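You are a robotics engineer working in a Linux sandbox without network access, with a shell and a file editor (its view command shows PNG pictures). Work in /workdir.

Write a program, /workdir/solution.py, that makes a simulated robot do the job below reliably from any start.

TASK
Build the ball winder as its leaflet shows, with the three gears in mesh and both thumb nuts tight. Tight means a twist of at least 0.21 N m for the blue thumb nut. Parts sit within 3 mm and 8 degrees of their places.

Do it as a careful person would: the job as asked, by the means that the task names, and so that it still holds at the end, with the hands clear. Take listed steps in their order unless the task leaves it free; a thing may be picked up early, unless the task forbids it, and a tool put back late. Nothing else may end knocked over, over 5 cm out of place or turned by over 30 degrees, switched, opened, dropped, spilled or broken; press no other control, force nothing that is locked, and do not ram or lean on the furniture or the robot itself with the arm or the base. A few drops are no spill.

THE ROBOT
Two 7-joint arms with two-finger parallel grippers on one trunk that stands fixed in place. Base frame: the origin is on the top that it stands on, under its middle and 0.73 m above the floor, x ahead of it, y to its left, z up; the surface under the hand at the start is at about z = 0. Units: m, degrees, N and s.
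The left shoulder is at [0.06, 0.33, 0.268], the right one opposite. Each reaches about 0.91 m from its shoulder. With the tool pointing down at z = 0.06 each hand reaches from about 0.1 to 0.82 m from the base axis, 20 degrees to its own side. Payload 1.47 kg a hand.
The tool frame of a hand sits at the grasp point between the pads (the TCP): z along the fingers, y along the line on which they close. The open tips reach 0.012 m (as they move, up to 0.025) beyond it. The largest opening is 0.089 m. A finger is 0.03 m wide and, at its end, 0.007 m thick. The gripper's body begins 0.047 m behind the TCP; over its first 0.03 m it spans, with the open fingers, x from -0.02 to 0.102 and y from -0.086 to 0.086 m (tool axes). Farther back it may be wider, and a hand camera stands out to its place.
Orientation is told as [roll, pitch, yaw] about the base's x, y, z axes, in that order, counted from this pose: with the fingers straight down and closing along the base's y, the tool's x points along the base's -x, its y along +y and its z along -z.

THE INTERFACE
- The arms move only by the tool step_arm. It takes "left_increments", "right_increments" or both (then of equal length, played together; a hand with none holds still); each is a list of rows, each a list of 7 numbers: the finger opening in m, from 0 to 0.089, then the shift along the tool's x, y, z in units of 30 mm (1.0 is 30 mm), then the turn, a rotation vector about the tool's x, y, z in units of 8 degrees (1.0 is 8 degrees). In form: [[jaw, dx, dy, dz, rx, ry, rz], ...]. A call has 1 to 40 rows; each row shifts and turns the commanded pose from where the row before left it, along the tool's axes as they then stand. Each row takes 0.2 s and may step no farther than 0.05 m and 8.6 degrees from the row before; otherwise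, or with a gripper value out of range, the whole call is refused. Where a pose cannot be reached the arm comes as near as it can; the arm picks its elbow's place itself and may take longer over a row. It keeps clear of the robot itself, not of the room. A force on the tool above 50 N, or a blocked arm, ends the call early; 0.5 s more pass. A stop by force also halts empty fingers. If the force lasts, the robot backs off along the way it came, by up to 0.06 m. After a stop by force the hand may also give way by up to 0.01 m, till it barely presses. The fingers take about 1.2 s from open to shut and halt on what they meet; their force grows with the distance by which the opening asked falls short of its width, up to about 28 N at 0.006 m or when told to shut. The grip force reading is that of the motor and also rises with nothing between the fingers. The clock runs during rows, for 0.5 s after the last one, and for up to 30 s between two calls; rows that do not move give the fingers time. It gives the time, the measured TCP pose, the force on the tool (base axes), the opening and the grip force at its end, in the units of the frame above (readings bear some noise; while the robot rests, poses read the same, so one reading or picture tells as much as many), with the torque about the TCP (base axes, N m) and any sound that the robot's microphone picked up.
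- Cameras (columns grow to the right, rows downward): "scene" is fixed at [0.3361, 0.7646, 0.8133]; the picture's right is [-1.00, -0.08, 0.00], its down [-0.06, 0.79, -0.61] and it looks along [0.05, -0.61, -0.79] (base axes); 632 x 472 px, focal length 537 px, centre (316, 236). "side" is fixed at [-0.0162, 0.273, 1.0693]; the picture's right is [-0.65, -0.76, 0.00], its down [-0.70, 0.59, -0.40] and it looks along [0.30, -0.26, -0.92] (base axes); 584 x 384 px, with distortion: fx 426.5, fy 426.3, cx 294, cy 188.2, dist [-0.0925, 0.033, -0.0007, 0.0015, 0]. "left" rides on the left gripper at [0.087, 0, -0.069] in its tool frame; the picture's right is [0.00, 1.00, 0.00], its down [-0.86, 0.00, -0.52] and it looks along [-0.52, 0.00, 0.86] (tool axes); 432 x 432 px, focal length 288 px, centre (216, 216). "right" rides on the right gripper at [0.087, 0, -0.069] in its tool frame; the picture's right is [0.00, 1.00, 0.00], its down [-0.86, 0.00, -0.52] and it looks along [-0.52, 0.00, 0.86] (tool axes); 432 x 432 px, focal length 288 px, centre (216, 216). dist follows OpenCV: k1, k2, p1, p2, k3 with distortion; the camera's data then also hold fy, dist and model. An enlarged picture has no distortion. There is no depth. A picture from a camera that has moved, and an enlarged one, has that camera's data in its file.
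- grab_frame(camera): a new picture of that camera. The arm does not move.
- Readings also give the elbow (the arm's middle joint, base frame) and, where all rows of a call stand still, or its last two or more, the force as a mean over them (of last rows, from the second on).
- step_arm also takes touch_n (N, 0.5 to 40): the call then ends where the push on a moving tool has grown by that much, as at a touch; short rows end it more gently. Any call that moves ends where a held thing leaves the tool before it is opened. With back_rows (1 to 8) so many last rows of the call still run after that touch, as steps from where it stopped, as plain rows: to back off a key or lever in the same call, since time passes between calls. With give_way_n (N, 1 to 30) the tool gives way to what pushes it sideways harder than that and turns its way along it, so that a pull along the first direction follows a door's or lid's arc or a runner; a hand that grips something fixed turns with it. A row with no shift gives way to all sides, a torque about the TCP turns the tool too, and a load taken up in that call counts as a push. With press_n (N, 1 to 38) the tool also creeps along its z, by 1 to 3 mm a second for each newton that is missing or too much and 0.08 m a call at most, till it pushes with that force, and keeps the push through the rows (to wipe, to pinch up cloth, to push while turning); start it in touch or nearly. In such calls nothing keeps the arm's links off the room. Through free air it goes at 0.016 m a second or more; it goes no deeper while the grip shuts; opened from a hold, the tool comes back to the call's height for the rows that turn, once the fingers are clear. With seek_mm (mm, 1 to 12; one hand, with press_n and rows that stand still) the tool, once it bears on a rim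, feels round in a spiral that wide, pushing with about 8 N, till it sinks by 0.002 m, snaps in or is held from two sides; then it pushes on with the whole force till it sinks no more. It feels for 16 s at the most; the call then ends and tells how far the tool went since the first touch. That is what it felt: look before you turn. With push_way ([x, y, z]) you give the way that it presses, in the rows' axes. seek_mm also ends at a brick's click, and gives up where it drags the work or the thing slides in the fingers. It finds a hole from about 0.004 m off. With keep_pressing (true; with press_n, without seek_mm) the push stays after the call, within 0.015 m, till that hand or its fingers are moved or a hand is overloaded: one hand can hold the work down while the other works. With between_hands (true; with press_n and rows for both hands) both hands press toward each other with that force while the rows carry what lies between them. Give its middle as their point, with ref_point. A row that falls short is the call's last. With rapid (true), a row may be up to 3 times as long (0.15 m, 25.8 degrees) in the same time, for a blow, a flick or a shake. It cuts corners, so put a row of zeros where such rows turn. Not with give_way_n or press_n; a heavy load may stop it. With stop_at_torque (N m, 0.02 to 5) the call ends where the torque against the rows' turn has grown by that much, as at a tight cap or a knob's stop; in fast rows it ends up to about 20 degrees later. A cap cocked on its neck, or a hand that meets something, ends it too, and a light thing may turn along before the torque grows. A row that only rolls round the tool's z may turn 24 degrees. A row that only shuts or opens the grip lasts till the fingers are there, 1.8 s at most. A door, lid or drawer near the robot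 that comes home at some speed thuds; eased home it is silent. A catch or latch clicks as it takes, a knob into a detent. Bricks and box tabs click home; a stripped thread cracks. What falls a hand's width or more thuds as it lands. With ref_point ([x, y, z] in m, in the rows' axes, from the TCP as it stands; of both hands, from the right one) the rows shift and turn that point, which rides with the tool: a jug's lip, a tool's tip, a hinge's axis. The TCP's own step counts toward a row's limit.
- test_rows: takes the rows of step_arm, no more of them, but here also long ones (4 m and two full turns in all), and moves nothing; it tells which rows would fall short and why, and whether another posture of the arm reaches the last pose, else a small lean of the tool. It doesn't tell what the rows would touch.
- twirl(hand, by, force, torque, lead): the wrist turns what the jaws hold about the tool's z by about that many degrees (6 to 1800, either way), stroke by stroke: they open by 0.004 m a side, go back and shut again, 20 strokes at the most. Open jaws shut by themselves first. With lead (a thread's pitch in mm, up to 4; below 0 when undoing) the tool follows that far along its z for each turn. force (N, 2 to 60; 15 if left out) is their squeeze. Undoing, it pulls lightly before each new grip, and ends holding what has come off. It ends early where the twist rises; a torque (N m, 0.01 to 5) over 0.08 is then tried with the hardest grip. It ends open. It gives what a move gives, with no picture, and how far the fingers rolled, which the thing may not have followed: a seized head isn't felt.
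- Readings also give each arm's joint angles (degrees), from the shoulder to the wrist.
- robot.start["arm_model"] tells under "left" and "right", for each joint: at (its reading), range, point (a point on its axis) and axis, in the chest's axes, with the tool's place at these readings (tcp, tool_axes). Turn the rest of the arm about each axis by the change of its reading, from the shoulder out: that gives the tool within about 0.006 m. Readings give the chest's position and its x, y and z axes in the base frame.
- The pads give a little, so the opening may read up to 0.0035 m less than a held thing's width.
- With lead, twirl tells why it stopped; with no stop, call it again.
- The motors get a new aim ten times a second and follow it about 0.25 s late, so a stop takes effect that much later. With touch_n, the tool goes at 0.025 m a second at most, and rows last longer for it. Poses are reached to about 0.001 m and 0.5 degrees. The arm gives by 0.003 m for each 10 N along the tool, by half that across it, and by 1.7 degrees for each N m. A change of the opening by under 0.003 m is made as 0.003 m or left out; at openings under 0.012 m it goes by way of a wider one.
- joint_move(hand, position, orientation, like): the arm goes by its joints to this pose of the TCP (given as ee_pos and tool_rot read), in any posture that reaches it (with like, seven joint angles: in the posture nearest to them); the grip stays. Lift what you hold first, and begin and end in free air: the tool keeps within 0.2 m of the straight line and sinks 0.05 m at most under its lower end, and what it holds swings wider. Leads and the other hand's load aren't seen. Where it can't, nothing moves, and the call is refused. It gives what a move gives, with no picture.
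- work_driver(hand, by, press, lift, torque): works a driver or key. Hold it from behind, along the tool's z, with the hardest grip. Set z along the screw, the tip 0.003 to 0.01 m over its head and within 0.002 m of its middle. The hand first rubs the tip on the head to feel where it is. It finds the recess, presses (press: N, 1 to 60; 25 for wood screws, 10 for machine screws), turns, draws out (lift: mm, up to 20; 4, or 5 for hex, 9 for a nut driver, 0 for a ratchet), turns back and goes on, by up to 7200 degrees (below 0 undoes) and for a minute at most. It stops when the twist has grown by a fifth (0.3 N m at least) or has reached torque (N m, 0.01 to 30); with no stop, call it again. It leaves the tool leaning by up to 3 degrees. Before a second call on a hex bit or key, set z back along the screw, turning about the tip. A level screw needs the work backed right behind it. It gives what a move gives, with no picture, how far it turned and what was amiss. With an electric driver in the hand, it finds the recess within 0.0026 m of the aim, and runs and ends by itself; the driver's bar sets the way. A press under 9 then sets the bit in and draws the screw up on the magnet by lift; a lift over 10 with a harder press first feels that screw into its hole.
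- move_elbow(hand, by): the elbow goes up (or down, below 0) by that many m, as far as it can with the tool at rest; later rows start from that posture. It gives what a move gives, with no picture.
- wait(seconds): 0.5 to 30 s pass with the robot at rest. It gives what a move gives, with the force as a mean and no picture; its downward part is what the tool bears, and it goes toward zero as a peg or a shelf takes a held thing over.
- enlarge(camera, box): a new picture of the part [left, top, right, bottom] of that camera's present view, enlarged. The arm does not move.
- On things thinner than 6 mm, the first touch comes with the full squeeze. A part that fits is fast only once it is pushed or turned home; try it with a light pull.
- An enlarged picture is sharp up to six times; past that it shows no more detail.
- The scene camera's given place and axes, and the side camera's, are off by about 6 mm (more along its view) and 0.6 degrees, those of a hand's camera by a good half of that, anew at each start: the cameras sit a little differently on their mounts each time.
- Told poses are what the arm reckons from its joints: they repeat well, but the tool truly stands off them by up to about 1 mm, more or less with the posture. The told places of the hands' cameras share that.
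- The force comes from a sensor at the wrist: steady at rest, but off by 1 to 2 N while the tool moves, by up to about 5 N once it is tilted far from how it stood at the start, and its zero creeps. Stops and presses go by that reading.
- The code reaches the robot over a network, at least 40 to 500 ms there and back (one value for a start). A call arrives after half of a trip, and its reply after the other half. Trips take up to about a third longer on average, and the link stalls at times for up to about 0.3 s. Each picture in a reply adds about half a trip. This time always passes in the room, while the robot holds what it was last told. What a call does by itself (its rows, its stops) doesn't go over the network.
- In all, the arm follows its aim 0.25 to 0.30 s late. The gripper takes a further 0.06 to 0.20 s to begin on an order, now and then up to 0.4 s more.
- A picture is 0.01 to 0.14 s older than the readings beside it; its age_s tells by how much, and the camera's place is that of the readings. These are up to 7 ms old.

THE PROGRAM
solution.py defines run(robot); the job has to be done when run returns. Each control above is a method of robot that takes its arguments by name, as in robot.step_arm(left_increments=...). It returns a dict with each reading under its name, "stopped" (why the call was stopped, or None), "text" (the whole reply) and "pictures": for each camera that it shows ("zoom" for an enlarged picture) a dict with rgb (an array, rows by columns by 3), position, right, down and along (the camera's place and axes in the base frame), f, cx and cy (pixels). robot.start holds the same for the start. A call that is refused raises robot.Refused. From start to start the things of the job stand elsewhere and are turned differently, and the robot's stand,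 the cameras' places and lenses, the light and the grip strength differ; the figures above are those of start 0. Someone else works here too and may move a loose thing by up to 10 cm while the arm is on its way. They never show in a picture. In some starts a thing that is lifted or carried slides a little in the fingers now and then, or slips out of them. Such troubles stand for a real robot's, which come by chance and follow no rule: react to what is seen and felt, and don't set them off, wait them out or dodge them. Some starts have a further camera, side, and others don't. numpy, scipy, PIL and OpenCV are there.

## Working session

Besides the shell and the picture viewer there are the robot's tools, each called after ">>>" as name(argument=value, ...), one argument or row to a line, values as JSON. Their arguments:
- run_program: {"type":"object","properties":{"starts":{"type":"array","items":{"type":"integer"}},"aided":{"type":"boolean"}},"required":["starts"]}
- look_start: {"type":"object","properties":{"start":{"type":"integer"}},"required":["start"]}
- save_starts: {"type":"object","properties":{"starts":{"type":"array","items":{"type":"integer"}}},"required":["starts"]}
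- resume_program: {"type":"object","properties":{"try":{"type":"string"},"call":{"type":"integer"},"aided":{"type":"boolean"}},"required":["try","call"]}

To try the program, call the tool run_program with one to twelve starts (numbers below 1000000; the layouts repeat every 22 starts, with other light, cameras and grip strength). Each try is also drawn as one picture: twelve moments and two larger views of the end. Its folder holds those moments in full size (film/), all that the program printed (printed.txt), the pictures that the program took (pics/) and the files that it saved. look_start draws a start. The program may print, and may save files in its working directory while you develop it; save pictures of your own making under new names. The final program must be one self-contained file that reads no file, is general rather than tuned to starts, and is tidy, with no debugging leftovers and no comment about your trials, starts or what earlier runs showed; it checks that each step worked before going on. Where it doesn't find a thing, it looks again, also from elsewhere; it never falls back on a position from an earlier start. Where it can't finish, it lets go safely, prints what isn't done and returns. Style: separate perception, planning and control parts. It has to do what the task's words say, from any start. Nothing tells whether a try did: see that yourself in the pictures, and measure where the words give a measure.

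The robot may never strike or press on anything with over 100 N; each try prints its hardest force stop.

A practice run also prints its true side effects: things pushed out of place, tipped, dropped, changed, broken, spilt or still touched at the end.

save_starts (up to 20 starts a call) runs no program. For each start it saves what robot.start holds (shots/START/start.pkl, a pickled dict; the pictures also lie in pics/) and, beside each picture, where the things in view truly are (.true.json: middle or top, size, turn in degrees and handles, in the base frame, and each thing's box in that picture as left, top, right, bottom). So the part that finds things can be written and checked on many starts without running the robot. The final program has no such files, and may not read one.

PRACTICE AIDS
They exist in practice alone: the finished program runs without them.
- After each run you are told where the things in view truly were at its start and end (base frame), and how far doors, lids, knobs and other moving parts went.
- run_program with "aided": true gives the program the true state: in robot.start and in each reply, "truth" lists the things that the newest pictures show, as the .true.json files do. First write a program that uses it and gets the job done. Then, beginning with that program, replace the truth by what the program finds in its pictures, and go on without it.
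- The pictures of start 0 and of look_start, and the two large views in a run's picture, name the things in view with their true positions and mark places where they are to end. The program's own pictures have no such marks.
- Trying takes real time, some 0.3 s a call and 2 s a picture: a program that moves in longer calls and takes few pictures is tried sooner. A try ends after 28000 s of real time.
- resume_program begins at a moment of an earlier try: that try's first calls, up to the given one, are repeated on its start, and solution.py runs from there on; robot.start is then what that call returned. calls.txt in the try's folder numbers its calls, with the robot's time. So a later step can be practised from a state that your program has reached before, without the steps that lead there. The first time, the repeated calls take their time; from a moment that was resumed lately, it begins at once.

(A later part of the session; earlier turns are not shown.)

>>> run_program(
  starts=[400,401,403,405,407,410],
)

```text
start 400: the program ran to its end; ended at 1778 s after 931 calls; force stops 0; side effects: none; picture: runs/044_start400/film.png
truly, at the start (base frame, m): flanged brass bush middle [0.187, 0.22, 0.024], turned 124.0 degrees; flanged brass bush middle [0.17, 0.114, 0.015], turned -179.0 degrees; flanged brass bush middle [0.423, 0.116, 0.024], turned 153.0 degrees; large crank gear middle [0.366, 0.354, 0.035], turned 178.0 degrees; white idler gear middle [0.487, 0.196, 0.022], turned 87.0 degrees; black spool gear middle [0.226, 0.297, 0.023], turned 18.0 degrees; steel axle washer middle [0.225, 0.03, 0.019], turned -90.0 degrees; steel axle washer middle [0.225, -0.03, 0.019], turned -90.0 degrees; crank grip middle [0.529,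 0.299, 0.037], turned 86.0 degrees; slanted spool head middle [0.535, -0.367, 0.064], turned 145.0 degrees; spool disc middle [0.302, -0.319, 0.019], turned -145.0 degrees; winding spool middle [0.484, -0.302, 0.048], turned -110.0 degrees; wire yarn guide middle [0.335, -0.44, 0.08], turned -90.0 degrees; green tension post middle [0.501, -0.192, 0.035], turned -16.0 degrees; green tension post middle [0.173, -0.42, 0.026], turned 171.0 degrees; blue thumb nut middle [0.174, -0.135, 0.014], turned -18.0 degrees
truly, at the end (base frame, m): flanged brass bush middle [0.355, 0.012, 0.044], turned -135.0 degrees; flanged brass bush middle [0.355, -0.126, 0.044], turned 106.0 degrees; flanged brass bush middle [0.355, -0.073, 0.044], turned 126.0 degrees; large crank gear middle [0.355, 0.012, 0.059], turned -92.0 degrees; white idler gear middle [0.355, -0.073, 0.045], turned -9.0 degrees; black spool gear middle [0.355, -0.126, 0.047], turned 90.0 degrees; steel axle washer middle [0.355, 0.012, 0.06], turned 148.0 degrees; steel axle washer middle [0.355, -0.073, 0.06], turned -60.0 degrees; crank grip middle [0.357, 0.053, 0.072], turned 123.0 degrees; slanted spool head middle [0.356, -0.13, 0.104], turned -90.0 degrees; spool disc middle [0.356, -0.13, 0.114], turned -147.0 degrees; winding spool middle [0.356, -0.151, 0.158], turned 54.0 degrees; wire yarn guide middle [0.299, -0.186, 0.083], turned -89.0 degrees; green tension post middle [0.293, -0.142, 0.04], turned 59.0 degrees; green tension post middle [0.293, -0.1, 0.04], turned -38.0 degrees; blue thumb nut middle [0.355, 0.012, 0.072], turned -123.0 degrees
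The ball winder is built.

start 401: the program ran to its end; ended at 1848 s after 860 calls; force stops 0; side effects: none; picture: runs/044_start401/film.png
truly, at the start (base frame, m): flanged brass bush middle [0.179, 0.507, 0.024], turned -156.0 degrees; flanged brass bush middle [0.23, 0.455, 0.024], turned -5.0 degrees; flanged brass bush middle [0.428, 0.106, 0.024], turned -42.0 degrees; large crank gear middle [0.415, 0.319, 0.035], turned 2.0 degrees; white idler gear middle [0.47, 0.471, 0.022], turned -112.0 degrees; black spool gear middle [0.254, 0.535, 0.02], turned 98.0 degrees; steel axle washer middle [0.175, 0.18, 0.019], turned -90.0 degrees; steel axle washer middle [0.175, 0.12, 0.019], turned -90.0 degrees; crank grip middle [0.325, 0.514, 0.037], turned 63.0 degrees; slanted spool head middle [0.353, -0.203, 0.064], turned 17.0 degrees; spool disc middle [0.443, -0.015, 0.019], turned -96.0 degrees; winding spool middle [0.225, -0.258, 0.048], turned -93.0 degrees; wire yarn guide middle [0.285, -0.29, 0.08], turned -90.0 degrees; green tension post middle [0.31, -0.095, 0.035], turned 145.0 degrees; green tension post middle [0.18, -0.181, 0.035], turned 165.0 degrees; blue thumb nut middle [0.121, 0.201, 0.012], turned -130.0 degrees
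truly, at the end (base frame, m): flanged brass bush middle [0.305, 0.077, 0.044], turned 40.0 degrees; flanged brass bush middle [0.305, 0.162, 0.044], turned -50.0 degrees; flanged brass bush middle [0.306, 0.024, 0.044], turned 154.0 degrees; large crank gear middle [0.305, 0.161, 0.059], turned -87.0 degrees; white idler gear middle [0.306, 0.077, 0.045], turned 62.0 degrees; black spool gear middle [0.306, 0.024, 0.047], turned -89.0 degrees; steel axle washer middle [0.305, 0.162, 0.06], turned -46.0 degrees; steel axle washer middle [0.305, 0.077, 0.06], turned 41.0 degrees; crank grip middle [0.303, 0.202, 0.072], turned -73.0 degrees; slanted spool head middle [0.306, 0.021, 0.104], turned -89.0 degrees; spool disc middle [0.306, 0.02, 0.114], turned 133.0 degrees; winding spool middle [0.307, 0.0, 0.158], turned -125.0 degrees; wire yarn guide middle [0.249, -0.036, 0.083], turned 90.0 degrees; green tension post middle [0.243, 0.007, 0.04], turned 41.0 degrees; green tension post middle [0.243, 0.05, 0.04], turned -16.0 degrees; blue thumb nut middle [0.305, 0.162, 0.072], turned -34.0 degrees
The ball winder is built.

start 403: the program ran to its end; ended at 1510 s after 810 calls; force stops 0; side effects: none; picture: runs/044_start403/film.png
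truly, at the start (base frame, m): flanged brass bush middle [0.362, 0.376, 0.024], turned -94.0 degrees; flanged brass bush middle [0.473, 0.297, 0.024], turned -142.0 degrees; flanged brass bush middle [0.445, 0.126, 0.024], turned 73.0 degrees; large crank gear middle [0.331, 0.278, 0.035], turned -95.0 degrees; white idler gear middle [0.176, 0.41, 0.02], turned 88.0 degrees; black spool gear middle [0.212, 0.146, 0.023], turned -122.0 degrees; steel axle washer middle [0.225, 0.08, 0.019], turned -90.0 degrees; steel axle washer middle [0.225, 0.02, 0.019], turned -90.0 degrees; crank grip middle [0.495, 0.168, 0.037], turned 119.0 degrees; slanted spool head middle [0.431, -0.405, 0.064], turned 69.0 degrees; spool disc middle [0.531, -0.392, 0.019], turned -54.0 degrees; winding spool middle [0.322, -0.275, 0.048], turned -84.0 degrees; wire yarn guide middle [0.335, -0.39, 0.08], turned -90.0 degrees; green tension post middle [0.517, -0.289, 0.035], turned 119.0 degrees; green tension post middle [0.244, -0.123, 0.035], turned -45.0 degrees; blue thumb nut middle [0.21, -0.173, 0.02], turned 73.0 degrees
truly, at the end (base frame, m): flanged brass bush middle [0.355, 0.061, 0.044], turned 177.0 degrees; flanged brass bush middle [0.355, -0.076, 0.044], turned -172.0 degrees; flanged brass bush middle [0.355, -0.024, 0.044], turned -31.0 degrees; large crank gear middle [0.355, 0.061, 0.059], turned -90.0 degrees; white idler gear middle [0.355, -0.024, 0.045], turned 89.0 degrees; black spool gear middle [0.355, -0.076, 0.047], turned 90.0 degrees; steel axle washer middle [0.355, -0.023, 0.06], turned -136.0 degrees; steel axle washer middle [0.355, 0.062, 0.06], turned -108.0 degrees; crank grip middle [0.355, 0.102, 0.072], turned -165.0 degrees; slanted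 spool head middle [0.356, -0.079, 0.104], turned -90.0 degrees; spool disc middle [0.356, -0.08, 0.114], turned 158.0 degrees; winding spool middle [0.356, -0.1, 0.158], turned 64.0 degrees; wire yarn guide middle [0.299, -0.136, 0.083], turned -89.0 degrees; green tension post middle [0.293, -0.05, 0.04], turned 74.0 degrees; green tension post middle [0.293, -0.093, 0.04], turned -135.0 degrees; blue thumb nut middle [0.355, 0.061, 0.072], turned -35.0 degrees
The ball winder is built.

start 405: the program ran to its end; ended at 1793 s after 912 calls; force stops 0; side effects: none; picture: runs/044_start405/film.png
truly, at the start (base frame, m): flanged brass bush middle [0.175, 0.231, 0.024], turned 135.0 degrees; flanged brass bush middle [0.408, 0.344, 0.024], turned -129.0 degrees; flanged brass bush middle [0.352, 0.505, 0.024], turned -132.0 degrees; large crank gear middle [0.264, 0.354, 0.035], turned 111.0 degrees; white idler gear middle [0.498, 0.464, 0.022], turned -156.0 degrees; black spool gear middle [0.185, 0.492, 0.023], turned -155.0 degrees; steel axle washer middle [0.175, 0.18, 0.019], turned -90.0 degrees; steel axle washer middle [0.175, 0.12, 0.019], turned -90.0 degrees; crank grip middle [0.491, 0.036, 0.037], turned 8.0 degrees; slanted spool head middle [0.295, -0.191, 0.064], turned -12.0 degrees; spool disc middle [0.184, -0.33, 0.019], turned 60.0 degrees; winding spool middle [0.096, -0.189, 0.016], turned -87.0 degrees; wire yarn guide middle [0.285, -0.29, 0.08], turned -90.0 degrees; green tension post middle [0.153, -0.054, 0.035], turned 115.0 degrees; green tension post middle [0.379, -0.337, 0.035], turned 77.0 degrees; blue thumb nut middle [0.423, 0.25, 0.02], turned 142.0 degrees
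truly, at the end (base frame, m): flanged brass bush middle [0.305, 0.077, 0.044], turned -135.0 degrees; flanged brass bush middle [0.305, 0.025, 0.044], turned 157.0 degrees; flanged brass bush middle [0.305, 0.162, 0.044], turned 145.0 degrees; large crank gear middle [0.305, 0.162, 0.059], turned -90.0 degrees; white idler gear middle [0.305, 0.078, 0.045], turned 37.0 degrees; black spool gear middle [0.305, 0.025, 0.047], turned -179.0 degrees; steel axle washer middle [0.305, 0.162, 0.06], turned 142.0 degrees; steel axle washer middle [0.305, 0.077, 0.06], turned 36.0 degrees; crank grip middle [0.306, 0.204, 0.072], turned -82.0 degrees; slanted spool head middle [0.306, 0.021, 0.104], turned -89.0 degrees; spool disc middle [0.306, 0.021, 0.114], turned -179.0 degrees; winding spool middle [0.306, 0.0, 0.158], turned -134.0 degrees; wire yarn guide middle [0.249, -0.036, 0.083], turned 90.0 degrees; green tension post middle [0.243, 0.008, 0.04], turned -5.0 degrees; green tension post middle [0.243, 0.05, 0.04], turned -74.0 degrees; blue thumb nut middle [0.305, 0.077, 0.072], turned 32.0 degrees
The ball winder is built.

start 407: the program ran to its end; ended at 1744 s after 937 calls; force stops 0; side effects: none; picture: runs/044_start407/film.png
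truly, at the start (base frame, m): flanged brass bush middle [0.151, 0.275, 0.01], turned -135.0 degrees; flanged brass bush middle [0.478, 0.216, 0.024], turned 49.0 degrees; flanged brass bush middle [0.386, 0.388, 0.024], turned -164.0 degrees; large crank gear middle [0.338, 0.3, 0.035], turned -91.0 degrees; white idler gear middle [0.509, 0.428, 0.022], turned -132.0 degrees; black spool gear middle [0.415, 0.457, 0.023], turned 9.0 degrees; steel axle washer middle [0.225, 0.13, 0.019], turned -90.0 degrees; steel axle washer middle [0.225, 0.07, 0.019], turned -90.0 degrees; crank grip middle [0.273, 0.416, 0.037], turned -42.0 degrees; slanted spool head middle [0.461, -0.224, 0.064], turned 109.0 degrees; spool disc middle [0.423, -0.386, 0.019], turned 4.0 degrees; winding spool middle [0.275, -0.214, 0.048], turned -36.0 degrees; wire yarn guide middle [0.335, -0.34, 0.08], turned -90.0 degrees; green tension post middle [0.485, -0.046, 0.035], turned -44.0 degrees; green tension post middle [0.509, -0.078, 0.035], turned 172.0 degrees; blue thumb nut middle [0.192, -0.217, 0.02], turned 141.0 degrees
truly, at the end (base frame, m): flanged brass bush middle [0.355, 0.112, 0.044], turned 177.0 degrees; flanged brass bush middle [0.355, -0.025, 0.044], turned 18.0 degrees; flanged brass bush middle [0.355, 0.027, 0.044], turned -88.0 degrees; large crank gear middle [0.354, 0.112, 0.059], turned -89.0 degrees; white idler gear middle [0.354, 0.027, 0.045], turned 65.0 degrees; black spool gear middle [0.355, -0.025, 0.047], turned 0.0 degrees; steel axle washer middle [0.355, 0.112, 0.06], turned 27.0 degrees; steel axle washer middle [0.355, 0.028, 0.06], turned -135.0 degrees; crank grip middle [0.354, 0.153, 0.072], turned -100.0 degrees; slanted spool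 head middle [0.356, -0.029, 0.104], turned -90.0 degrees; spool disc middle [0.356, -0.029, 0.114], turned 4.0 degrees; winding spool middle [0.356, -0.05, 0.158], turned 85.0 degrees; wire yarn guide middle [0.299, -0.086, 0.083], turned 89.0 degrees; green tension post middle [0.293, 0.0, 0.04], turned -14.0 degrees; green tension post middle [0.292, -0.042, 0.04], turned -98.0 degrees; blue thumb nut middle [0.355, 0.112, 0.072], turned -106.0 degrees
The ball winder is built.

start 410: the program ran to its end; ended at 1947 s after 844 calls; force stops 0; side effects: none; picture: runs/044_start410/film.png
truly, at the start (base frame, m): flanged brass bush middle [0.451, 0.274, 0.024], turned 0.0 degrees; flanged brass bush middle [0.512, 0.248, 0.024], turned -89.0 degrees; flanged brass bush middle [0.186, 0.361, 0.024], turned 101.0 degrees; large crank gear middle [0.35, 0.26, 0.035], turned -90.0 degrees; white idler gear middle [0.536, 0.383, 0.022], turned -62.0 degrees; black spool gear middle [0.371, 0.383, 0.023], turned -79.0 degrees; steel axle washer middle [0.225, 0.08, 0.019], turned -90.0 degrees; steel axle washer middle [0.225, 0.02, 0.019], turned -90.0 degrees; crank grip middle [0.523, 0.094, 0.037], turned -92.0 degrees; slanted spool head middle [0.192, -0.228, 0.064], turned 152.0 degrees; spool disc middle [0.448, -0.423, 0.019], turned 11.0 degrees; winding spool middle [0.531, -0.263, 0.048], turned 61.0 degrees; wire yarn guide middle [0.335, -0.39, 0.08], turned -90.0 degrees; green tension post middle [0.331, -0.437, 0.035], turned -104.0 degrees; green tension post middle [0.327, -0.188, 0.035], turned 75.0 degrees; blue thumb nut middle [0.201, -0.135, 0.02], turned -22.0 degrees
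truly, at the end (base frame, m): flanged brass bush middle [0.355, -0.022, 0.044], turned 115.0 degrees; flanged brass bush middle [0.355, -0.075, 0.044], turned 67.0 degrees; flanged brass bush middle [0.355, 0.062, 0.044], turned 115.0 degrees; large crank gear middle [0.356, 0.062, 0.059], turned -91.0 degrees; white idler gear middle [0.355, -0.022, 0.045], turned -39.0 degrees; black spool gear middle [0.355, -0.075, 0.047], turned -1.0 degrees; steel axle washer middle [0.355, -0.023, 0.06], turned 45.0 degrees; steel axle washer middle [0.355, 0.062, 0.06], turned 115.0 degrees; crank grip middle [0.357, 0.103, 0.072], turned 119.0 degrees; slanted spool head middle [0.355, -0.079, 0.104], turned -91.0 degrees; spool disc middle [0.355, -0.079, 0.114], turned -85.0 degrees; winding spool middle [0.354, -0.1, 0.158], turned -122.0 degrees; wire yarn guide middle [0.299, -0.135, 0.083], turned -91.0 degrees; green tension post middle [0.293, -0.049, 0.04], turned -33.0 degrees; green tension post middle [0.293, -0.092, 0.04], turned 105.0 degrees; blue thumb nut middle [0.355, -0.023, 0.072], turned -100.0 degrees
The ball winder is built.
```

View /workdir/runs/044_start405/film.png

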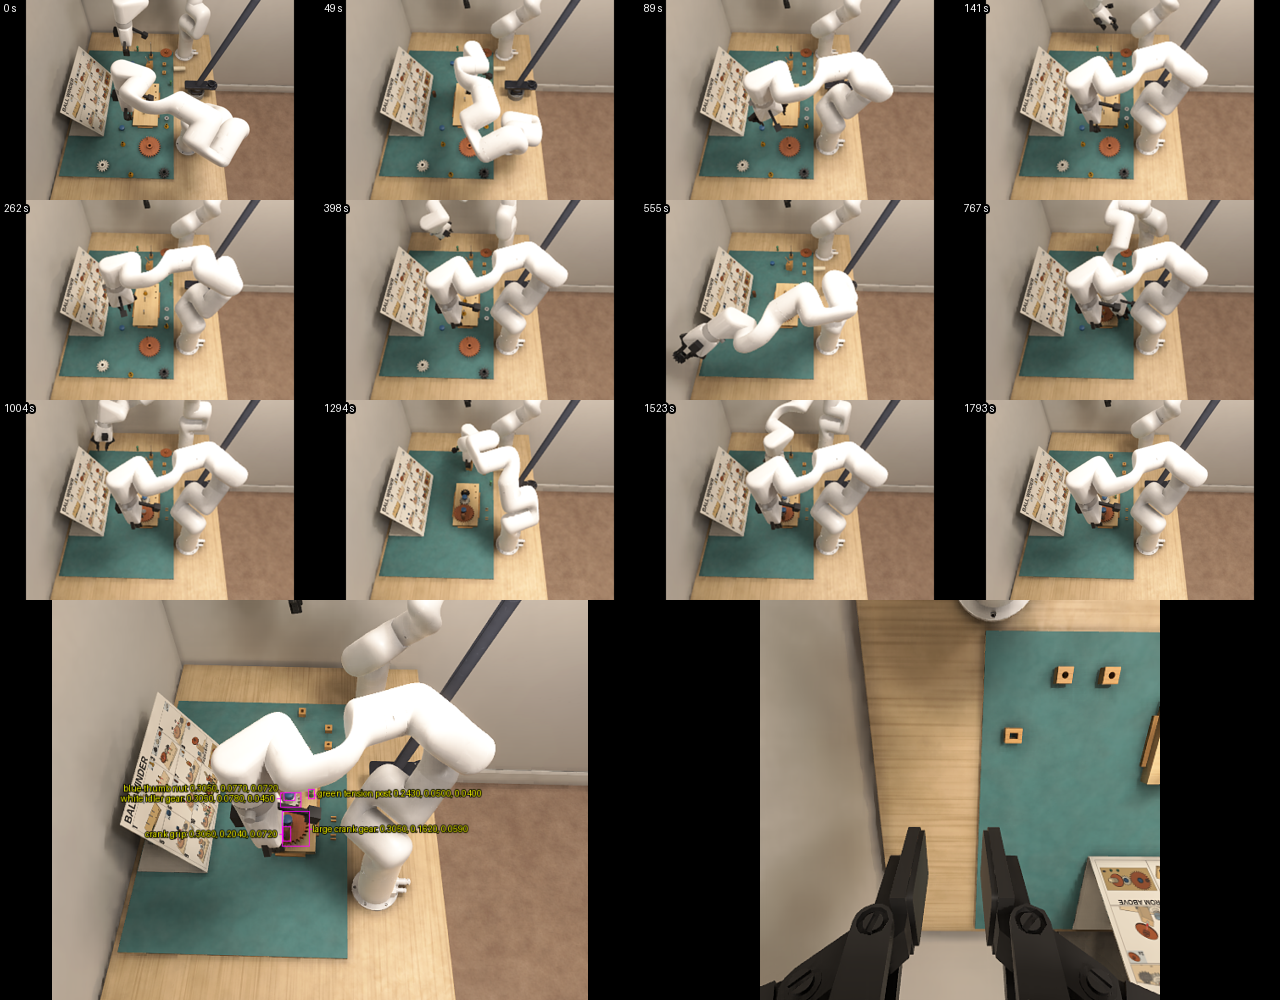

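```bash
cd /workdir/runs; for d in 044_*; do echo == $d; cat $d/printed.txt; grep -i "twirl" $d/calls.txt | cut -c1-220; grep -i "left the\|slip\|thud\|crack" $d/calls.txt | cut -c1-200; done; ls 044_start405; ls 044_start405/film
```

```text
== 044_start400
The ball winder is built.
527 884.9 s twirl
529 951.6 s twirl
531 999.3 s twirl
631 1209.4 s twirl
633 1274.4 s twirl
635 1320.5 s twirl
== 044_start401
The ball winder is built.
496 938.6 s twirl
498 1003.3 s twirl
500 1050.2 s twirl
587 1260.5 s twirl
589 1324.9 s twirl
591 1363.0 s twirl
== 044_start403
The ball winder is built.
467 760.3 s twirl
469 825.1 s twirl
471 863.6 s twirl
508 978.3 s twirl
510 1044.9 s twirl
512 1083.3 s twirl
== 044_start405
The ball winder is built.
500 889.3 s twirl
502 953.1 s twirl
504 991.4 s twirl
542 1098.3 s twirl
544 1164.5 s twirl
546 1204.1 s twirl
== 044_start407
The ball winder is built.
557 936.6 s twirl
559 1001.4 s twirl
561 1048.2 s twirl
643 1228.2 s twirl
645 1292.0 s twirl
647 1339.5 s twirl
== 044_start410
The ball winder is built.
493 1069.9 s twirl
495 1135.7 s twirl
497 1176.1 s twirl
534 1293.8 s twirl
536 1358.7 s twirl
538 1396.7 s twirl
calls.txt
film
film.png
pics
printed.txt
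solution.py
00_0s.png
01_49s.png
02_89s.png
03_141s.png
04_262s.png
05_398s.png
06_555s.png
07_767s.png
08_1004s.png
09_1294s.png
10_1523s.png
11_1793s.png
```

```bash
cd /workdir/runs; for d in 044_*; do ls $d/pics | grep png | tail -4 | tr '\n' ' '; echo; done; tail -22 044_start405/calls.txt; sed -n 240,275p ../dev/src/80_job.py
```

```text
979_right.png 980_zoom.png 986_zoom.png 991_zoom.png 
911_left.png 912_zoom.png 916_zoom.png 921_zoom.png 
854_right.png 855_zoom.png 861_zoom.png 866_zoom.png 
962_left.png 963_zoom.png 968_zoom.png 973_zoom.png 
982_right.png 983_zoom.png 989_zoom.png 994_zoom.png 
892_right.png 893_zoom.png 899_zoom.png 904_zoom.png 
891 1760.2 s step_arm
892 1762.5 s joint_move
893 1764.3 s joint_move
894 1766.1 s joint_move
895 1767.9 s joint_move
896 1769.6 s joint_move
897 1771.5 s step_arm
898 1772.9 s wait
899 1773.1 s grab_frame
900 1774.0 s enlarge
901 1775.2 s step_arm
902 1779.0 s step_arm
903 1780.3 s wait
904 1780.5 s enlarge
905 1782.5 s step_arm
906 1784.2 s step_arm
907 1786.0 s step_arm
908 1787.3 s wait
909 1787.5 s enlarge
910 1789.0 s joint_move
911 1791.1 s joint_move
912 1793.1 s joint_move
def run(robot):
    job, done = Job(robot), 0
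    try:
        job.get_ready()
        for step in STEPS:
            job.carry_out(step)
            done += 1
        print("The ball winder is built.")
    except Exception as reason:     # whatever it is, the hands still have to let go
        if not isinstance(reason, (Trouble, Impasse)): import traceback; note('CRASH', traceback.format_exc()); traceback.print_exc()  #DBG
        print(f"Stopped: {reason}.  Not done: {', '.join(step.title for step in STEPS[done:])}.")
    job.stand_back()
```

```bash
cd /workdir/runs; python3 - <<'EOF'
from PIL import Image
import glob,os
ims=[]
for d in sorted(glob.glob('044_*')):
    fs=sorted(f for f in glob.glob(d+'/pics/*.png') if 'zoom' not in f)
    fs.sort(key=lambda f:int(os.path.basename(f).split('_')[0]))
    ims.append(Image.open(fs[-1]).convert('RGB').resize((432,432)))
W=Image.new('RGB',(432*3,432*2))
for i,im in enumerate(ims): W.paste(im,((i%3)*432,(i//3)*432))
W.save('/tmp/last044.png')
EOF
```

```text
(no output)
```

View /tmp/last044.png

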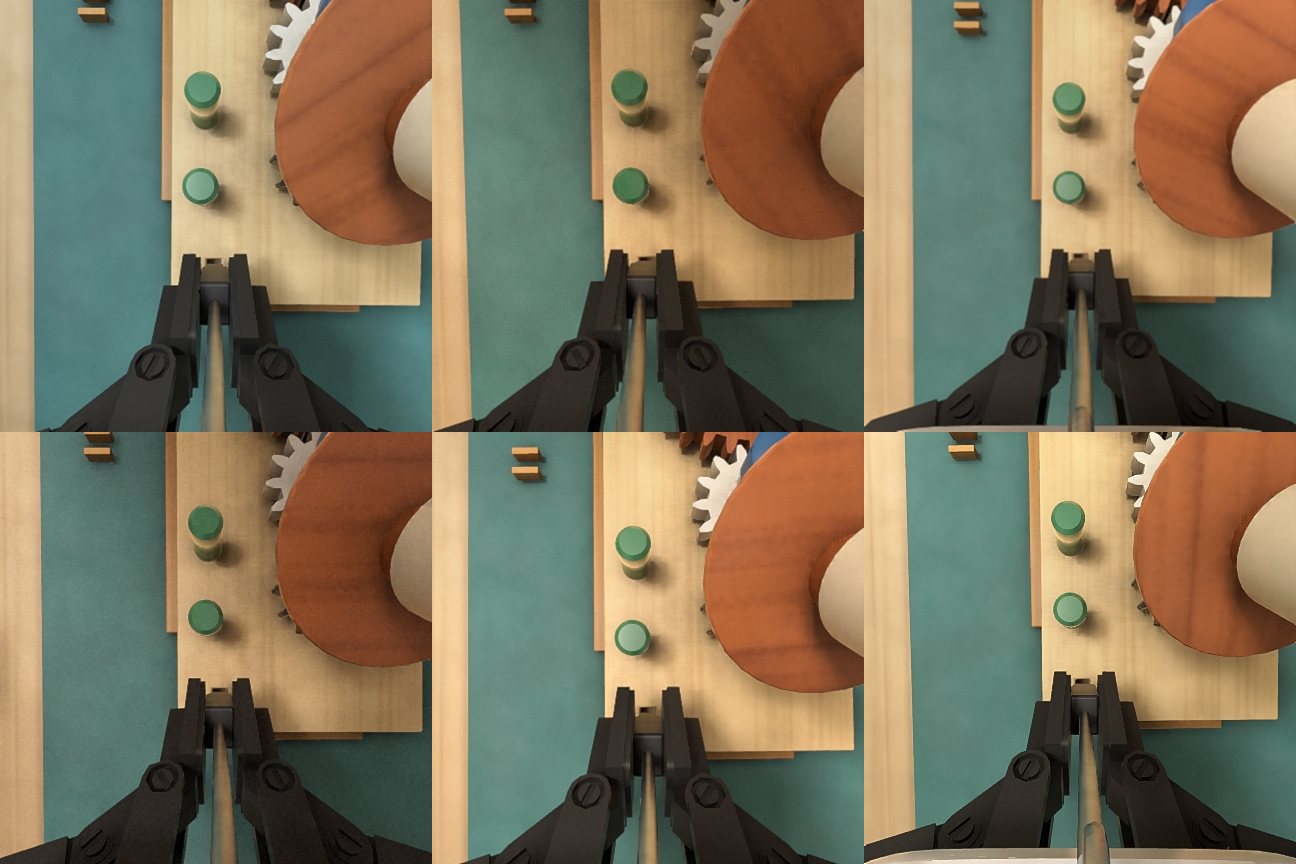

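>>> run_program(
  starts=[412,413,414,415,416,417,418,419],
)

```text
start 412: the program ran to its end; ended at 1898 s after 898 calls; force stops 0; side effects: none; picture: runs/045_start412/film.png
truly, at the start (base frame, m): flanged brass bush middle [0.172, 0.249, 0.015], turned -67.0 degrees; flanged brass bush middle [0.228, 0.075, 0.024], turned 170.0 degrees; flanged brass bush middle [0.212, 0.385, 0.019], turned 176.0 degrees; large crank gear middle [0.338, 0.223, 0.035], turned 96.0 degrees; white idler gear middle [0.479, 0.132, 0.022], turned 54.0 degrees; black spool gear middle [0.357, 0.377, 0.021], turned 26.0 degrees; steel axle washer middle [0.225, 0.03, 0.019], turned -90.0 degrees; steel axle washer middle [0.225, -0.03, 0.019], turned -90.0 degrees; crank grip middle [0.526, 0.31, 0.037], turned -116.0 degrees; slanted spool head middle [0.473, -0.22, 0.064], turned 149.0 degrees; spool disc middle [0.44, -0.448, 0.019], turned -74.0 degrees; winding spool middle [0.343, -0.242, 0.048], turned 2.0 degrees; wire yarn guide middle [0.335, -0.44, 0.08], turned -90.0 degrees; green tension post middle [0.198, -0.275, 0.035], turned 25.0 degrees; green tension post middle [0.454, -0.101, 0.035], turned 76.0 degrees; blue thumb nut middle [0.437, -0.319, 0.02], turned -168.0 degrees
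truly, at the end (base frame, m): flanged brass bush middle [0.355, 0.012, 0.044], turned -67.0 degrees; flanged brass bush middle [0.354, -0.126, 0.044], turned 96.0 degrees; flanged brass bush middle [0.354, -0.073, 0.044], turned 159.0 degrees; large crank gear middle [0.355, 0.012, 0.059], turned -91.0 degrees; white idler gear middle [0.355, -0.073, 0.045], turned 116.0 degrees; black spool gear middle [0.354, -0.125, 0.047], turned 90.0 degrees; steel axle washer middle [0.354, 0.012, 0.06], turned -135.0 degrees; steel axle washer middle [0.355, -0.073, 0.06], turned 122.0 degrees; crank grip middle [0.355, 0.053, 0.072], turned 94.0 degrees; slanted spool head middle [0.355, -0.129, 0.104], turned -90.0 degrees; spool disc middle [0.355, -0.13, 0.114], turned 138.0 degrees; winding spool middle [0.355, -0.15, 0.158], turned 101.0 degrees; wire yarn guide middle [0.299, -0.186, 0.083], turned -90.0 degrees; green tension post middle [0.292, -0.1, 0.04], turned 114.0 degrees; green tension post middle [0.292, -0.142, 0.04], turned 103.0 degrees; blue thumb nut middle [0.355, -0.073, 0.072], turned -176.0 degrees
The ball winder is built.

start 413: the program ran to its end; ended at 1876 s after 959 calls; force stops 0; side effects: none; picture: runs/045_start413/film.png
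truly, at the start (base frame, m): flanged brass bush middle [0.232, 0.354, 0.024], turned -73.0 degrees; flanged brass bush middle [0.365, 0.308, 0.024], turned -150.0 degrees; flanged brass bush middle [0.489, 0.053, 0.024], turned 86.0 degrees; large crank gear middle [0.35, 0.21, 0.035], turned -90.0 degrees; white idler gear middle [0.544, 0.348, 0.022], turned 141.0 degrees; black spool gear middle [0.477, 0.227, 0.023], turned -6.0 degrees; steel axle washer middle [0.225, 0.03, 0.019], turned -90.0 degrees; steel axle washer middle [0.225, -0.03, 0.019], turned -90.0 degrees; crank grip middle [0.5, 0.155, 0.037], turned 31.0 degrees; slanted spool head middle [0.289, -0.287, 0.064], turned 150.0 degrees; spool disc middle [0.207, -0.191, 0.019], turned -10.0 degrees; winding spool middle [0.512, -0.132, 0.048], turned 156.0 degrees; wire yarn guide middle [0.335, -0.44, 0.08], turned -90.0 degrees; green tension post middle [0.541, -0.262, 0.035], turned -26.0 degrees; green tension post middle [0.27, -0.342, 0.035], turned 169.0 degrees; blue thumb nut middle [0.174, -0.08, 0.014], turned 0.0 degrees
truly, at the end (base frame, m): flanged brass bush middle [0.355, 0.011, 0.044], turned -13.0 degrees; flanged brass bush middle [0.355, -0.073, 0.044], turned 105.0 degrees; flanged brass bush middle [0.355, -0.126, 0.044], turned -72.0 degrees; large crank gear middle [0.354, 0.011, 0.059], turned -90.0 degrees; white idler gear middle [0.355, -0.074, 0.045], turned 63.0 degrees; black spool gear middle [0.355, -0.125, 0.047], turned -179.0 degrees; steel axle washer middle [0.355, 0.011, 0.06], turned 30.0 degrees; steel axle washer middle [0.355, -0.073, 0.06], turned -91.0 degrees; crank grip middle [0.354, 0.052, 0.072], turned -104.0 degrees; slanted spool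 head middle [0.355, -0.129, 0.104], turned -90.0 degrees; spool disc middle [0.355, -0.13, 0.114], turned 51.0 degrees; winding spool middle [0.355, -0.15, 0.158], turned -50.0 degrees; wire yarn guide middle [0.3, -0.187, 0.083], turned -90.0 degrees; green tension post middle [0.293, -0.143, 0.04], turned 49.0 degrees; green tension post middle [0.293, -0.101, 0.04], turned -115.0 degrees; blue thumb nut middle [0.355, -0.073, 0.072], turned -154.0 degrees
The ball winder is built.

start 414: the program ran to its end; ended at 1589 s after 803 calls; force stops 0; side effects: none; picture: runs/045_start414/film.png
truly, at the start (base frame, m): flanged brass bush middle [0.232, 0.248, 0.024], turned 88.0 degrees; flanged brass bush middle [0.389, 0.367, 0.024], turned 174.0 degrees; flanged brass bush middle [0.189, -0.026, 0.024], turned 52.0 degrees; large crank gear middle [0.392, 0.237, 0.035], turned -32.0 degrees; white idler gear middle [0.525, 0.394, 0.022], turned 159.0 degrees; black spool gear middle [0.248, 0.412, 0.023], turned 180.0 degrees; steel axle washer middle [0.225, 0.08, 0.019], turned -90.0 degrees; steel axle washer middle [0.225, 0.02, 0.019], turned -90.0 degrees; crank grip middle [0.209, 0.129, 0.037], turned -84.0 degrees; slanted spool head middle [0.508, -0.313, 0.064], turned 69.0 degrees; spool disc middle [0.414, -0.443, 0.019], turned -103.0 degrees; winding spool middle [0.291, -0.367, 0.048], turned 34.0 degrees; wire yarn guide middle [0.335, -0.39, 0.08], turned -90.0 degrees; green tension post middle [0.279, -0.31, 0.035], turned -167.0 degrees; green tension post middle [0.423, -0.342, 0.035], turned -138.0 degrees; blue thumb nut middle [0.204, -0.207, 0.02], turned -59.0 degrees
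truly, at the end (base frame, m): flanged brass bush middle [0.354, -0.022, 0.044], turned -3.0 degrees; flanged brass bush middle [0.355, 0.062, 0.044], turned -81.0 degrees; flanged brass bush middle [0.355, -0.075, 0.044], turned -101.0 degrees; large crank gear middle [0.354, 0.062, 0.059], turned -90.0 degrees; white idler gear middle [0.354, -0.022, 0.045], turned 141.0 degrees; black spool gear middle [0.355, -0.075, 0.047], turned 91.0 degrees; steel axle washer middle [0.355, -0.023, 0.06], turned -180.0 degrees; steel axle washer middle [0.355, 0.062, 0.06], turned -135.0 degrees; crank grip middle [0.355, 0.104, 0.072], turned -54.0 degrees; slanted spool head middle [0.355, -0.079, 0.104], turned -89.0 degrees; spool disc middle [0.355, -0.079, 0.114], turned -168.0 degrees; winding spool middle [0.355, -0.1, 0.158], turned 47.0 degrees; wire yarn guide middle [0.299, -0.136, 0.083], turned -89.0 degrees; green tension post middle [0.292, -0.092, 0.04], turned -47.0 degrees; green tension post middle [0.292, -0.049, 0.04], turned -63.0 degrees; blue thumb nut middle [0.355, 0.062, 0.072], turned 11.0 degrees
The ball winder is built.

start 415: the program ran to its end; ended at 1847 s after 843 calls; force stops 0; side effects: none; picture: runs/045_start415/film.png
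truly, at the start (base frame, m): flanged brass bush middle [0.448, 0.359, 0.024], turned -48.0 degrees; flanged brass bush middle [0.446, 0.151, 0.024], turned -164.0 degrees; flanged brass bush middle [0.464, 0.505, 0.01], turned -1.0 degrees; large crank gear middle [0.35, 0.31, 0.035], turned -90.0 degrees; white idler gear middle [0.546, 0.389, 0.022], turned -154.0 degrees; black spool gear middle [0.344, 0.437, 0.023], turned 116.0 degrees; steel axle washer middle [0.225, 0.13, 0.019], turned -90.0 degrees; steel axle washer middle [0.225, 0.07, 0.019], turned -90.0 degrees; crank grip middle [0.52, 0.13, 0.037], turned 33.0 degrees; slanted spool head middle [0.518, -0.081, 0.064], turned 2.0 degrees; spool disc middle [0.472, -0.346, 0.019], turned 14.0 degrees; winding spool middle [0.301, -0.223, 0.048], turned 150.0 degrees; wire yarn guide middle [0.335, -0.34, 0.08], turned -90.0 degrees; green tension post middle [0.279, -0.163, 0.035], turned -4.0 degrees; green tension post middle [0.196, -0.314, 0.035], turned -132.0 degrees; blue thumb nut middle [0.361, -0.265, 0.02], turned 41.0 degrees
truly, at the end (base frame, m): flanged brass bush middle [0.355, -0.026, 0.044], turned 73.0 degrees; flanged brass bush middle [0.355, 0.027, 0.044], turned 90.0 degrees; flanged brass bush middle [0.355, 0.112, 0.044], turned 170.0 degrees; large crank gear middle [0.355, 0.112, 0.059], turned -90.0 degrees; white idler gear middle [0.355, 0.028, 0.045], turned -142.0 degrees; black spool gear middle [0.355, -0.025, 0.047], turned -89.0 degrees; steel axle washer middle [0.355, 0.112, 0.06], turned 80.0 degrees; steel axle washer middle [0.355, 0.027, 0.06], turned -135.0 degrees; crank grip middle [0.355, 0.153, 0.072], turned -72.0 degrees; slanted spool head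 middle [0.355, -0.029, 0.104], turned -90.0 degrees; spool disc middle [0.355, -0.03, 0.114], turned -8.0 degrees; winding spool middle [0.355, -0.05, 0.158], turned 90.0 degrees; wire yarn guide middle [0.299, -0.086, 0.083], turned 90.0 degrees; green tension post middle [0.293, -0.042, 0.04], turned -169.0 degrees; green tension post middle [0.293, 0.0, 0.04], turned 46.0 degrees; blue thumb nut middle [0.355, 0.112, 0.072], turned 50.0 degrees
The ball winder is built.

start 416: the program ran to its end; ended at 1478 s after 792 calls; force stops 0; side effects: none; picture: runs/045_start416/film.png
truly, at the start (base frame, m): flanged brass bush middle [0.204, 0.228, 0.024], turned -16.0 degrees; flanged brass bush middle [0.462, 0.533, 0.019], turned -80.0 degrees; flanged brass bush middle [0.442, 0.273, 0.024], turned 34.0 degrees; large crank gear middle [0.35, 0.36, 0.035], turned -90.0 degrees; white idler gear middle [0.491, 0.15, 0.022], turned 56.0 degrees; black spool gear middle [0.388, 0.506, 0.023], turned 81.0 degrees; steel axle washer middle [0.225, 0.18, 0.019], turned -90.0 degrees; steel axle washer middle [0.225, 0.12, 0.019], turned -90.0 degrees; crank grip middle [0.211, 0.489, 0.037], turned 124.0 degrees; slanted spool head middle [0.51, 0.038, 0.064], turned -12.0 degrees; spool disc middle [0.506, -0.222, 0.019], turned -5.0 degrees; winding spool middle [0.411, -0.401, 0.016], turned 176.0 degrees; wire yarn guide middle [0.335, -0.29, 0.08], turned -90.0 degrees; green tension post middle [0.484, -0.023, 0.035], turned 76.0 degrees; green tension post middle [0.44, 0.028, 0.035], turned 77.0 degrees; blue thumb nut middle [0.527, -0.066, 0.02], turned 156.0 degrees
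truly, at the end (base frame, m): flanged brass bush middle [0.354, 0.162, 0.044], turned -90.0 degrees; flanged brass bush middle [0.355, 0.078, 0.044], turned -51.0 degrees; flanged brass bush middle [0.355, 0.025, 0.044], turned -116.0 degrees; large crank gear middle [0.355, 0.162, 0.059], turned -90.0 degrees; white idler gear middle [0.355, 0.078, 0.045], turned 39.0 degrees; black spool gear middle [0.355, 0.025, 0.047], turned -90.0 degrees; steel axle washer middle [0.355, 0.162, 0.06], turned 150.0 degrees; steel axle washer middle [0.355, 0.078, 0.06], turned 150.0 degrees; crank grip middle [0.355, 0.203, 0.072], turned -41.0 degrees; slanted spool head middle [0.355, 0.021, 0.104], turned -90.0 degrees; spool disc middle [0.355, 0.021, 0.114], turned -127.0 degrees; winding spool middle [0.355, 0.0, 0.158], turned -180.0 degrees; wire yarn guide middle [0.299, -0.036, 0.083], turned 89.0 degrees; green tension post middle [0.293, 0.051, 0.04], turned -74.0 degrees; green tension post middle [0.292, 0.008, 0.04], turned -28.0 degrees; blue thumb nut middle [0.355, 0.078, 0.072], turned 1.0 degrees
The ball winder is built.

start 417: the program ran to its end; ended at 2303 s after 1136 calls; force stops 0; side effects: none; picture: runs/045_start417/film.png
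truly, at the start (base frame, m): flanged brass bush middle [0.459, 0.087, 0.024], turned -70.0 degrees; flanged brass bush middle [0.202, 0.226, 0.024], turned -77.0 degrees; flanged brass bush middle [0.153, 0.0, 0.01], turned 89.0 degrees; large crank gear middle [0.401, 0.252, 0.035], turned 25.0 degrees; white idler gear middle [0.474, 0.429, 0.02], turned -113.0 degrees; black spool gear middle [0.215, 0.346, 0.023], turned -167.0 degrees; steel axle washer middle [0.225, 0.08, 0.019], turned -90.0 degrees; steel axle washer middle [0.225, 0.02, 0.019], turned -90.0 degrees; crank grip middle [0.525, 0.289, 0.037], turned -109.0 degrees; slanted spool head middle [0.432, -0.335, 0.064], turned -23.0 degrees; spool disc middle [0.468, -0.434, 0.019], turned 136.0 degrees; winding spool middle [0.531, -0.053, 0.048], turned 116.0 degrees; wire yarn guide middle [0.335, -0.39, 0.08], turned -90.0 degrees; green tension post middle [0.179, -0.309, 0.026], turned 155.0 degrees; green tension post middle [0.172, -0.217, 0.026], turned 146.0 degrees; blue thumb nut middle [0.166, -0.356, 0.014], turned 95.0 degrees
truly, at the end (base frame, m): flanged brass bush middle [0.355, -0.075, 0.044], turned 170.0 degrees; flanged brass bush middle [0.355, -0.022, 0.044], turned 43.0 degrees; flanged brass bush middle [0.355, 0.062, 0.044], turned -51.0 degrees; large crank gear middle [0.355, 0.063, 0.059], turned -90.0 degrees; white idler gear middle [0.355, -0.022, 0.045], turned -65.0 degrees; black spool gear middle [0.355, -0.075, 0.047], turned 0.0 degrees; steel axle washer middle [0.355, -0.022, 0.06], turned -120.0 degrees; steel axle washer middle [0.355, 0.063, 0.06], turned -79.0 degrees; crank grip middle [0.355, 0.103, 0.072], turned 11.0 degrees; slanted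 spool head middle [0.355, -0.079, 0.104], turned -90.0 degrees; spool disc middle [0.355, -0.079, 0.114], turned 58.0 degrees; winding spool middle [0.355, -0.1, 0.158], turned 23.0 degrees; wire yarn guide middle [0.299, -0.135, 0.083], turned -89.0 degrees; green tension post middle [0.293, -0.092, 0.04], turned -100.0 degrees; green tension post middle [0.293, -0.05, 0.04], turned -72.0 degrees; blue thumb nut middle [0.355, 0.062, 0.072], turned 152.0 degrees
The ball winder is built.

start 418: the program ran to its end; ended at 1528 s after 819 calls; force stops 0; side effects: none; picture: runs/045_start418/film.png
truly, at the start (base frame, m): flanged brass bush middle [0.232, 0.357, 0.024], turned -105.0 degrees; flanged brass bush middle [0.431, 0.221, 0.024], turned -127.0 degrees; flanged brass bush middle [0.17, -0.012, 0.015], turned -179.0 degrees; large crank gear middle [0.336, 0.287, 0.035], turned 174.0 degrees; white idler gear middle [0.419, 0.481, 0.019], turned -95.0 degrees; black spool gear middle [0.502, 0.204, 0.023], turned 38.0 degrees; steel axle washer middle [0.225, 0.13, 0.019], turned -90.0 degrees; steel axle washer middle [0.225, 0.07, 0.019], turned -90.0 degrees; crank grip middle [0.474, 0.398, 0.037], turned -114.0 degrees; slanted spool head middle [0.193, -0.27, 0.064], turned 132.0 degrees; spool disc middle [0.485, -0.096, 0.019], turned 123.0 degrees; winding spool middle [0.265, -0.374, 0.048], turned 123.0 degrees; wire yarn guide middle [0.335, -0.34, 0.08], turned -90.0 degrees; green tension post middle [0.175, 0.099, 0.026], turned 56.0 degrees; green tension post middle [0.428, -0.244, 0.035], turned 66.0 degrees; blue thumb nut middle [0.504, 0.051, 0.02], turned 95.0 degrees
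truly, at the end (base frame, m): flanged brass bush middle [0.355, 0.112, 0.044], turned 163.0 degrees; flanged brass bush middle [0.355, -0.025, 0.044], turned -72.0 degrees; flanged brass bush middle [0.355, 0.027, 0.044], turned -42.0 degrees; large crank gear middle [0.356, 0.112, 0.059], turned -90.0 degrees; white idler gear middle [0.356, 0.027, 0.045], turned -119.0 degrees; black spool gear middle [0.355, -0.025, 0.047], turned 91.0 degrees; steel axle washer middle [0.355, 0.112, 0.06], turned 27.0 degrees; steel axle washer middle [0.355, 0.027, 0.06], turned 102.0 degrees; crank grip middle [0.356, 0.153, 0.072], turned -95.0 degrees; slanted spool head middle [0.355, -0.029, 0.104], turned -90.0 degrees; spool disc middle [0.355, -0.03, 0.114], turned 30.0 degrees; winding spool middle [0.355, -0.05, 0.158], turned -150.0 degrees; wire yarn guide middle [0.299, -0.086, 0.083], turned 88.0 degrees; green tension post middle [0.293, 0.001, 0.04], turned 176.0 degrees; green tension post middle [0.293, -0.042, 0.04], turned 126.0 degrees; blue thumb nut middle [0.355, 0.027, 0.072], turned -167.0 degrees
The ball winder is built.

start 419: the program ran to its end; ended at 1638 s after 856 calls; force stops 0; side effects: none; picture: runs/045_start419/film.png
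truly, at the start (base frame, m): flanged brass bush middle [0.208, 0.275, 0.024], turned 111.0 degrees; flanged brass bush middle [0.458, 0.159, 0.024], turned -129.0 degrees; flanged brass bush middle [0.171, 0.331, 0.019], turned 80.0 degrees; large crank gear middle [0.35, 0.26, 0.035], turned -90.0 degrees; white idler gear middle [0.443, 0.409, 0.022], turned -134.0 degrees; black spool gear middle [0.303, 0.433, 0.02], turned 96.0 degrees; steel axle washer middle [0.225, 0.08, 0.019], turned -90.0 degrees; steel axle washer middle [0.225, 0.02, 0.019], turned -90.0 degrees; crank grip middle [0.532, 0.338, 0.037], turned 111.0 degrees; slanted spool head middle [0.23, -0.423, 0.064], turned 152.0 degrees; spool disc middle [0.469, -0.273, 0.019], turned 93.0 degrees; winding spool middle [0.286, -0.23, 0.048], turned 104.0 degrees; wire yarn guide middle [0.335, -0.39, 0.08], turned -90.0 degrees; green tension post middle [0.466, -0.145, 0.035], turned 121.0 degrees; green tension post middle [0.472, -0.188, 0.035], turned -126.0 degrees; blue thumb nut middle [0.338, -0.188, 0.02], turned -62.0 degrees
truly, at the end (base frame, m): flanged brass bush middle [0.356, -0.023, 0.044], turned -173.0 degrees; flanged brass bush middle [0.355, -0.075, 0.044], turned -158.0 degrees; flanged brass bush middle [0.355, 0.062, 0.044], turned -79.0 degrees; large crank gear middle [0.356, 0.062, 0.059], turned -90.0 degrees; white idler gear middle [0.355, -0.023, 0.045], turned -115.0 degrees; black spool gear middle [0.355, -0.075, 0.047], turned 90.0 degrees; steel axle washer middle [0.355, -0.022, 0.06], turned -120.0 degrees; steel axle washer middle [0.355, 0.062, 0.06], turned 45.0 degrees; crank grip middle [0.356, 0.103, 0.072], turned 171.0 degrees; slanted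 spool head middle [0.355, -0.079, 0.104], turned -90.0 degrees; spool disc middle [0.355, -0.079, 0.114], turned 157.0 degrees; winding spool middle [0.355, -0.1, 0.158], turned -1.0 degrees; wire yarn guide middle [0.299, -0.136, 0.083], turned -90.0 degrees; green tension post middle [0.293, -0.092, 0.04], turned -134.0 degrees; green tension post middle [0.294, -0.05, 0.04], turned -126.0 degrees; blue thumb nut middle [0.355, 0.062, 0.072], turned 114.0 degrees
The ball winder is built.
```

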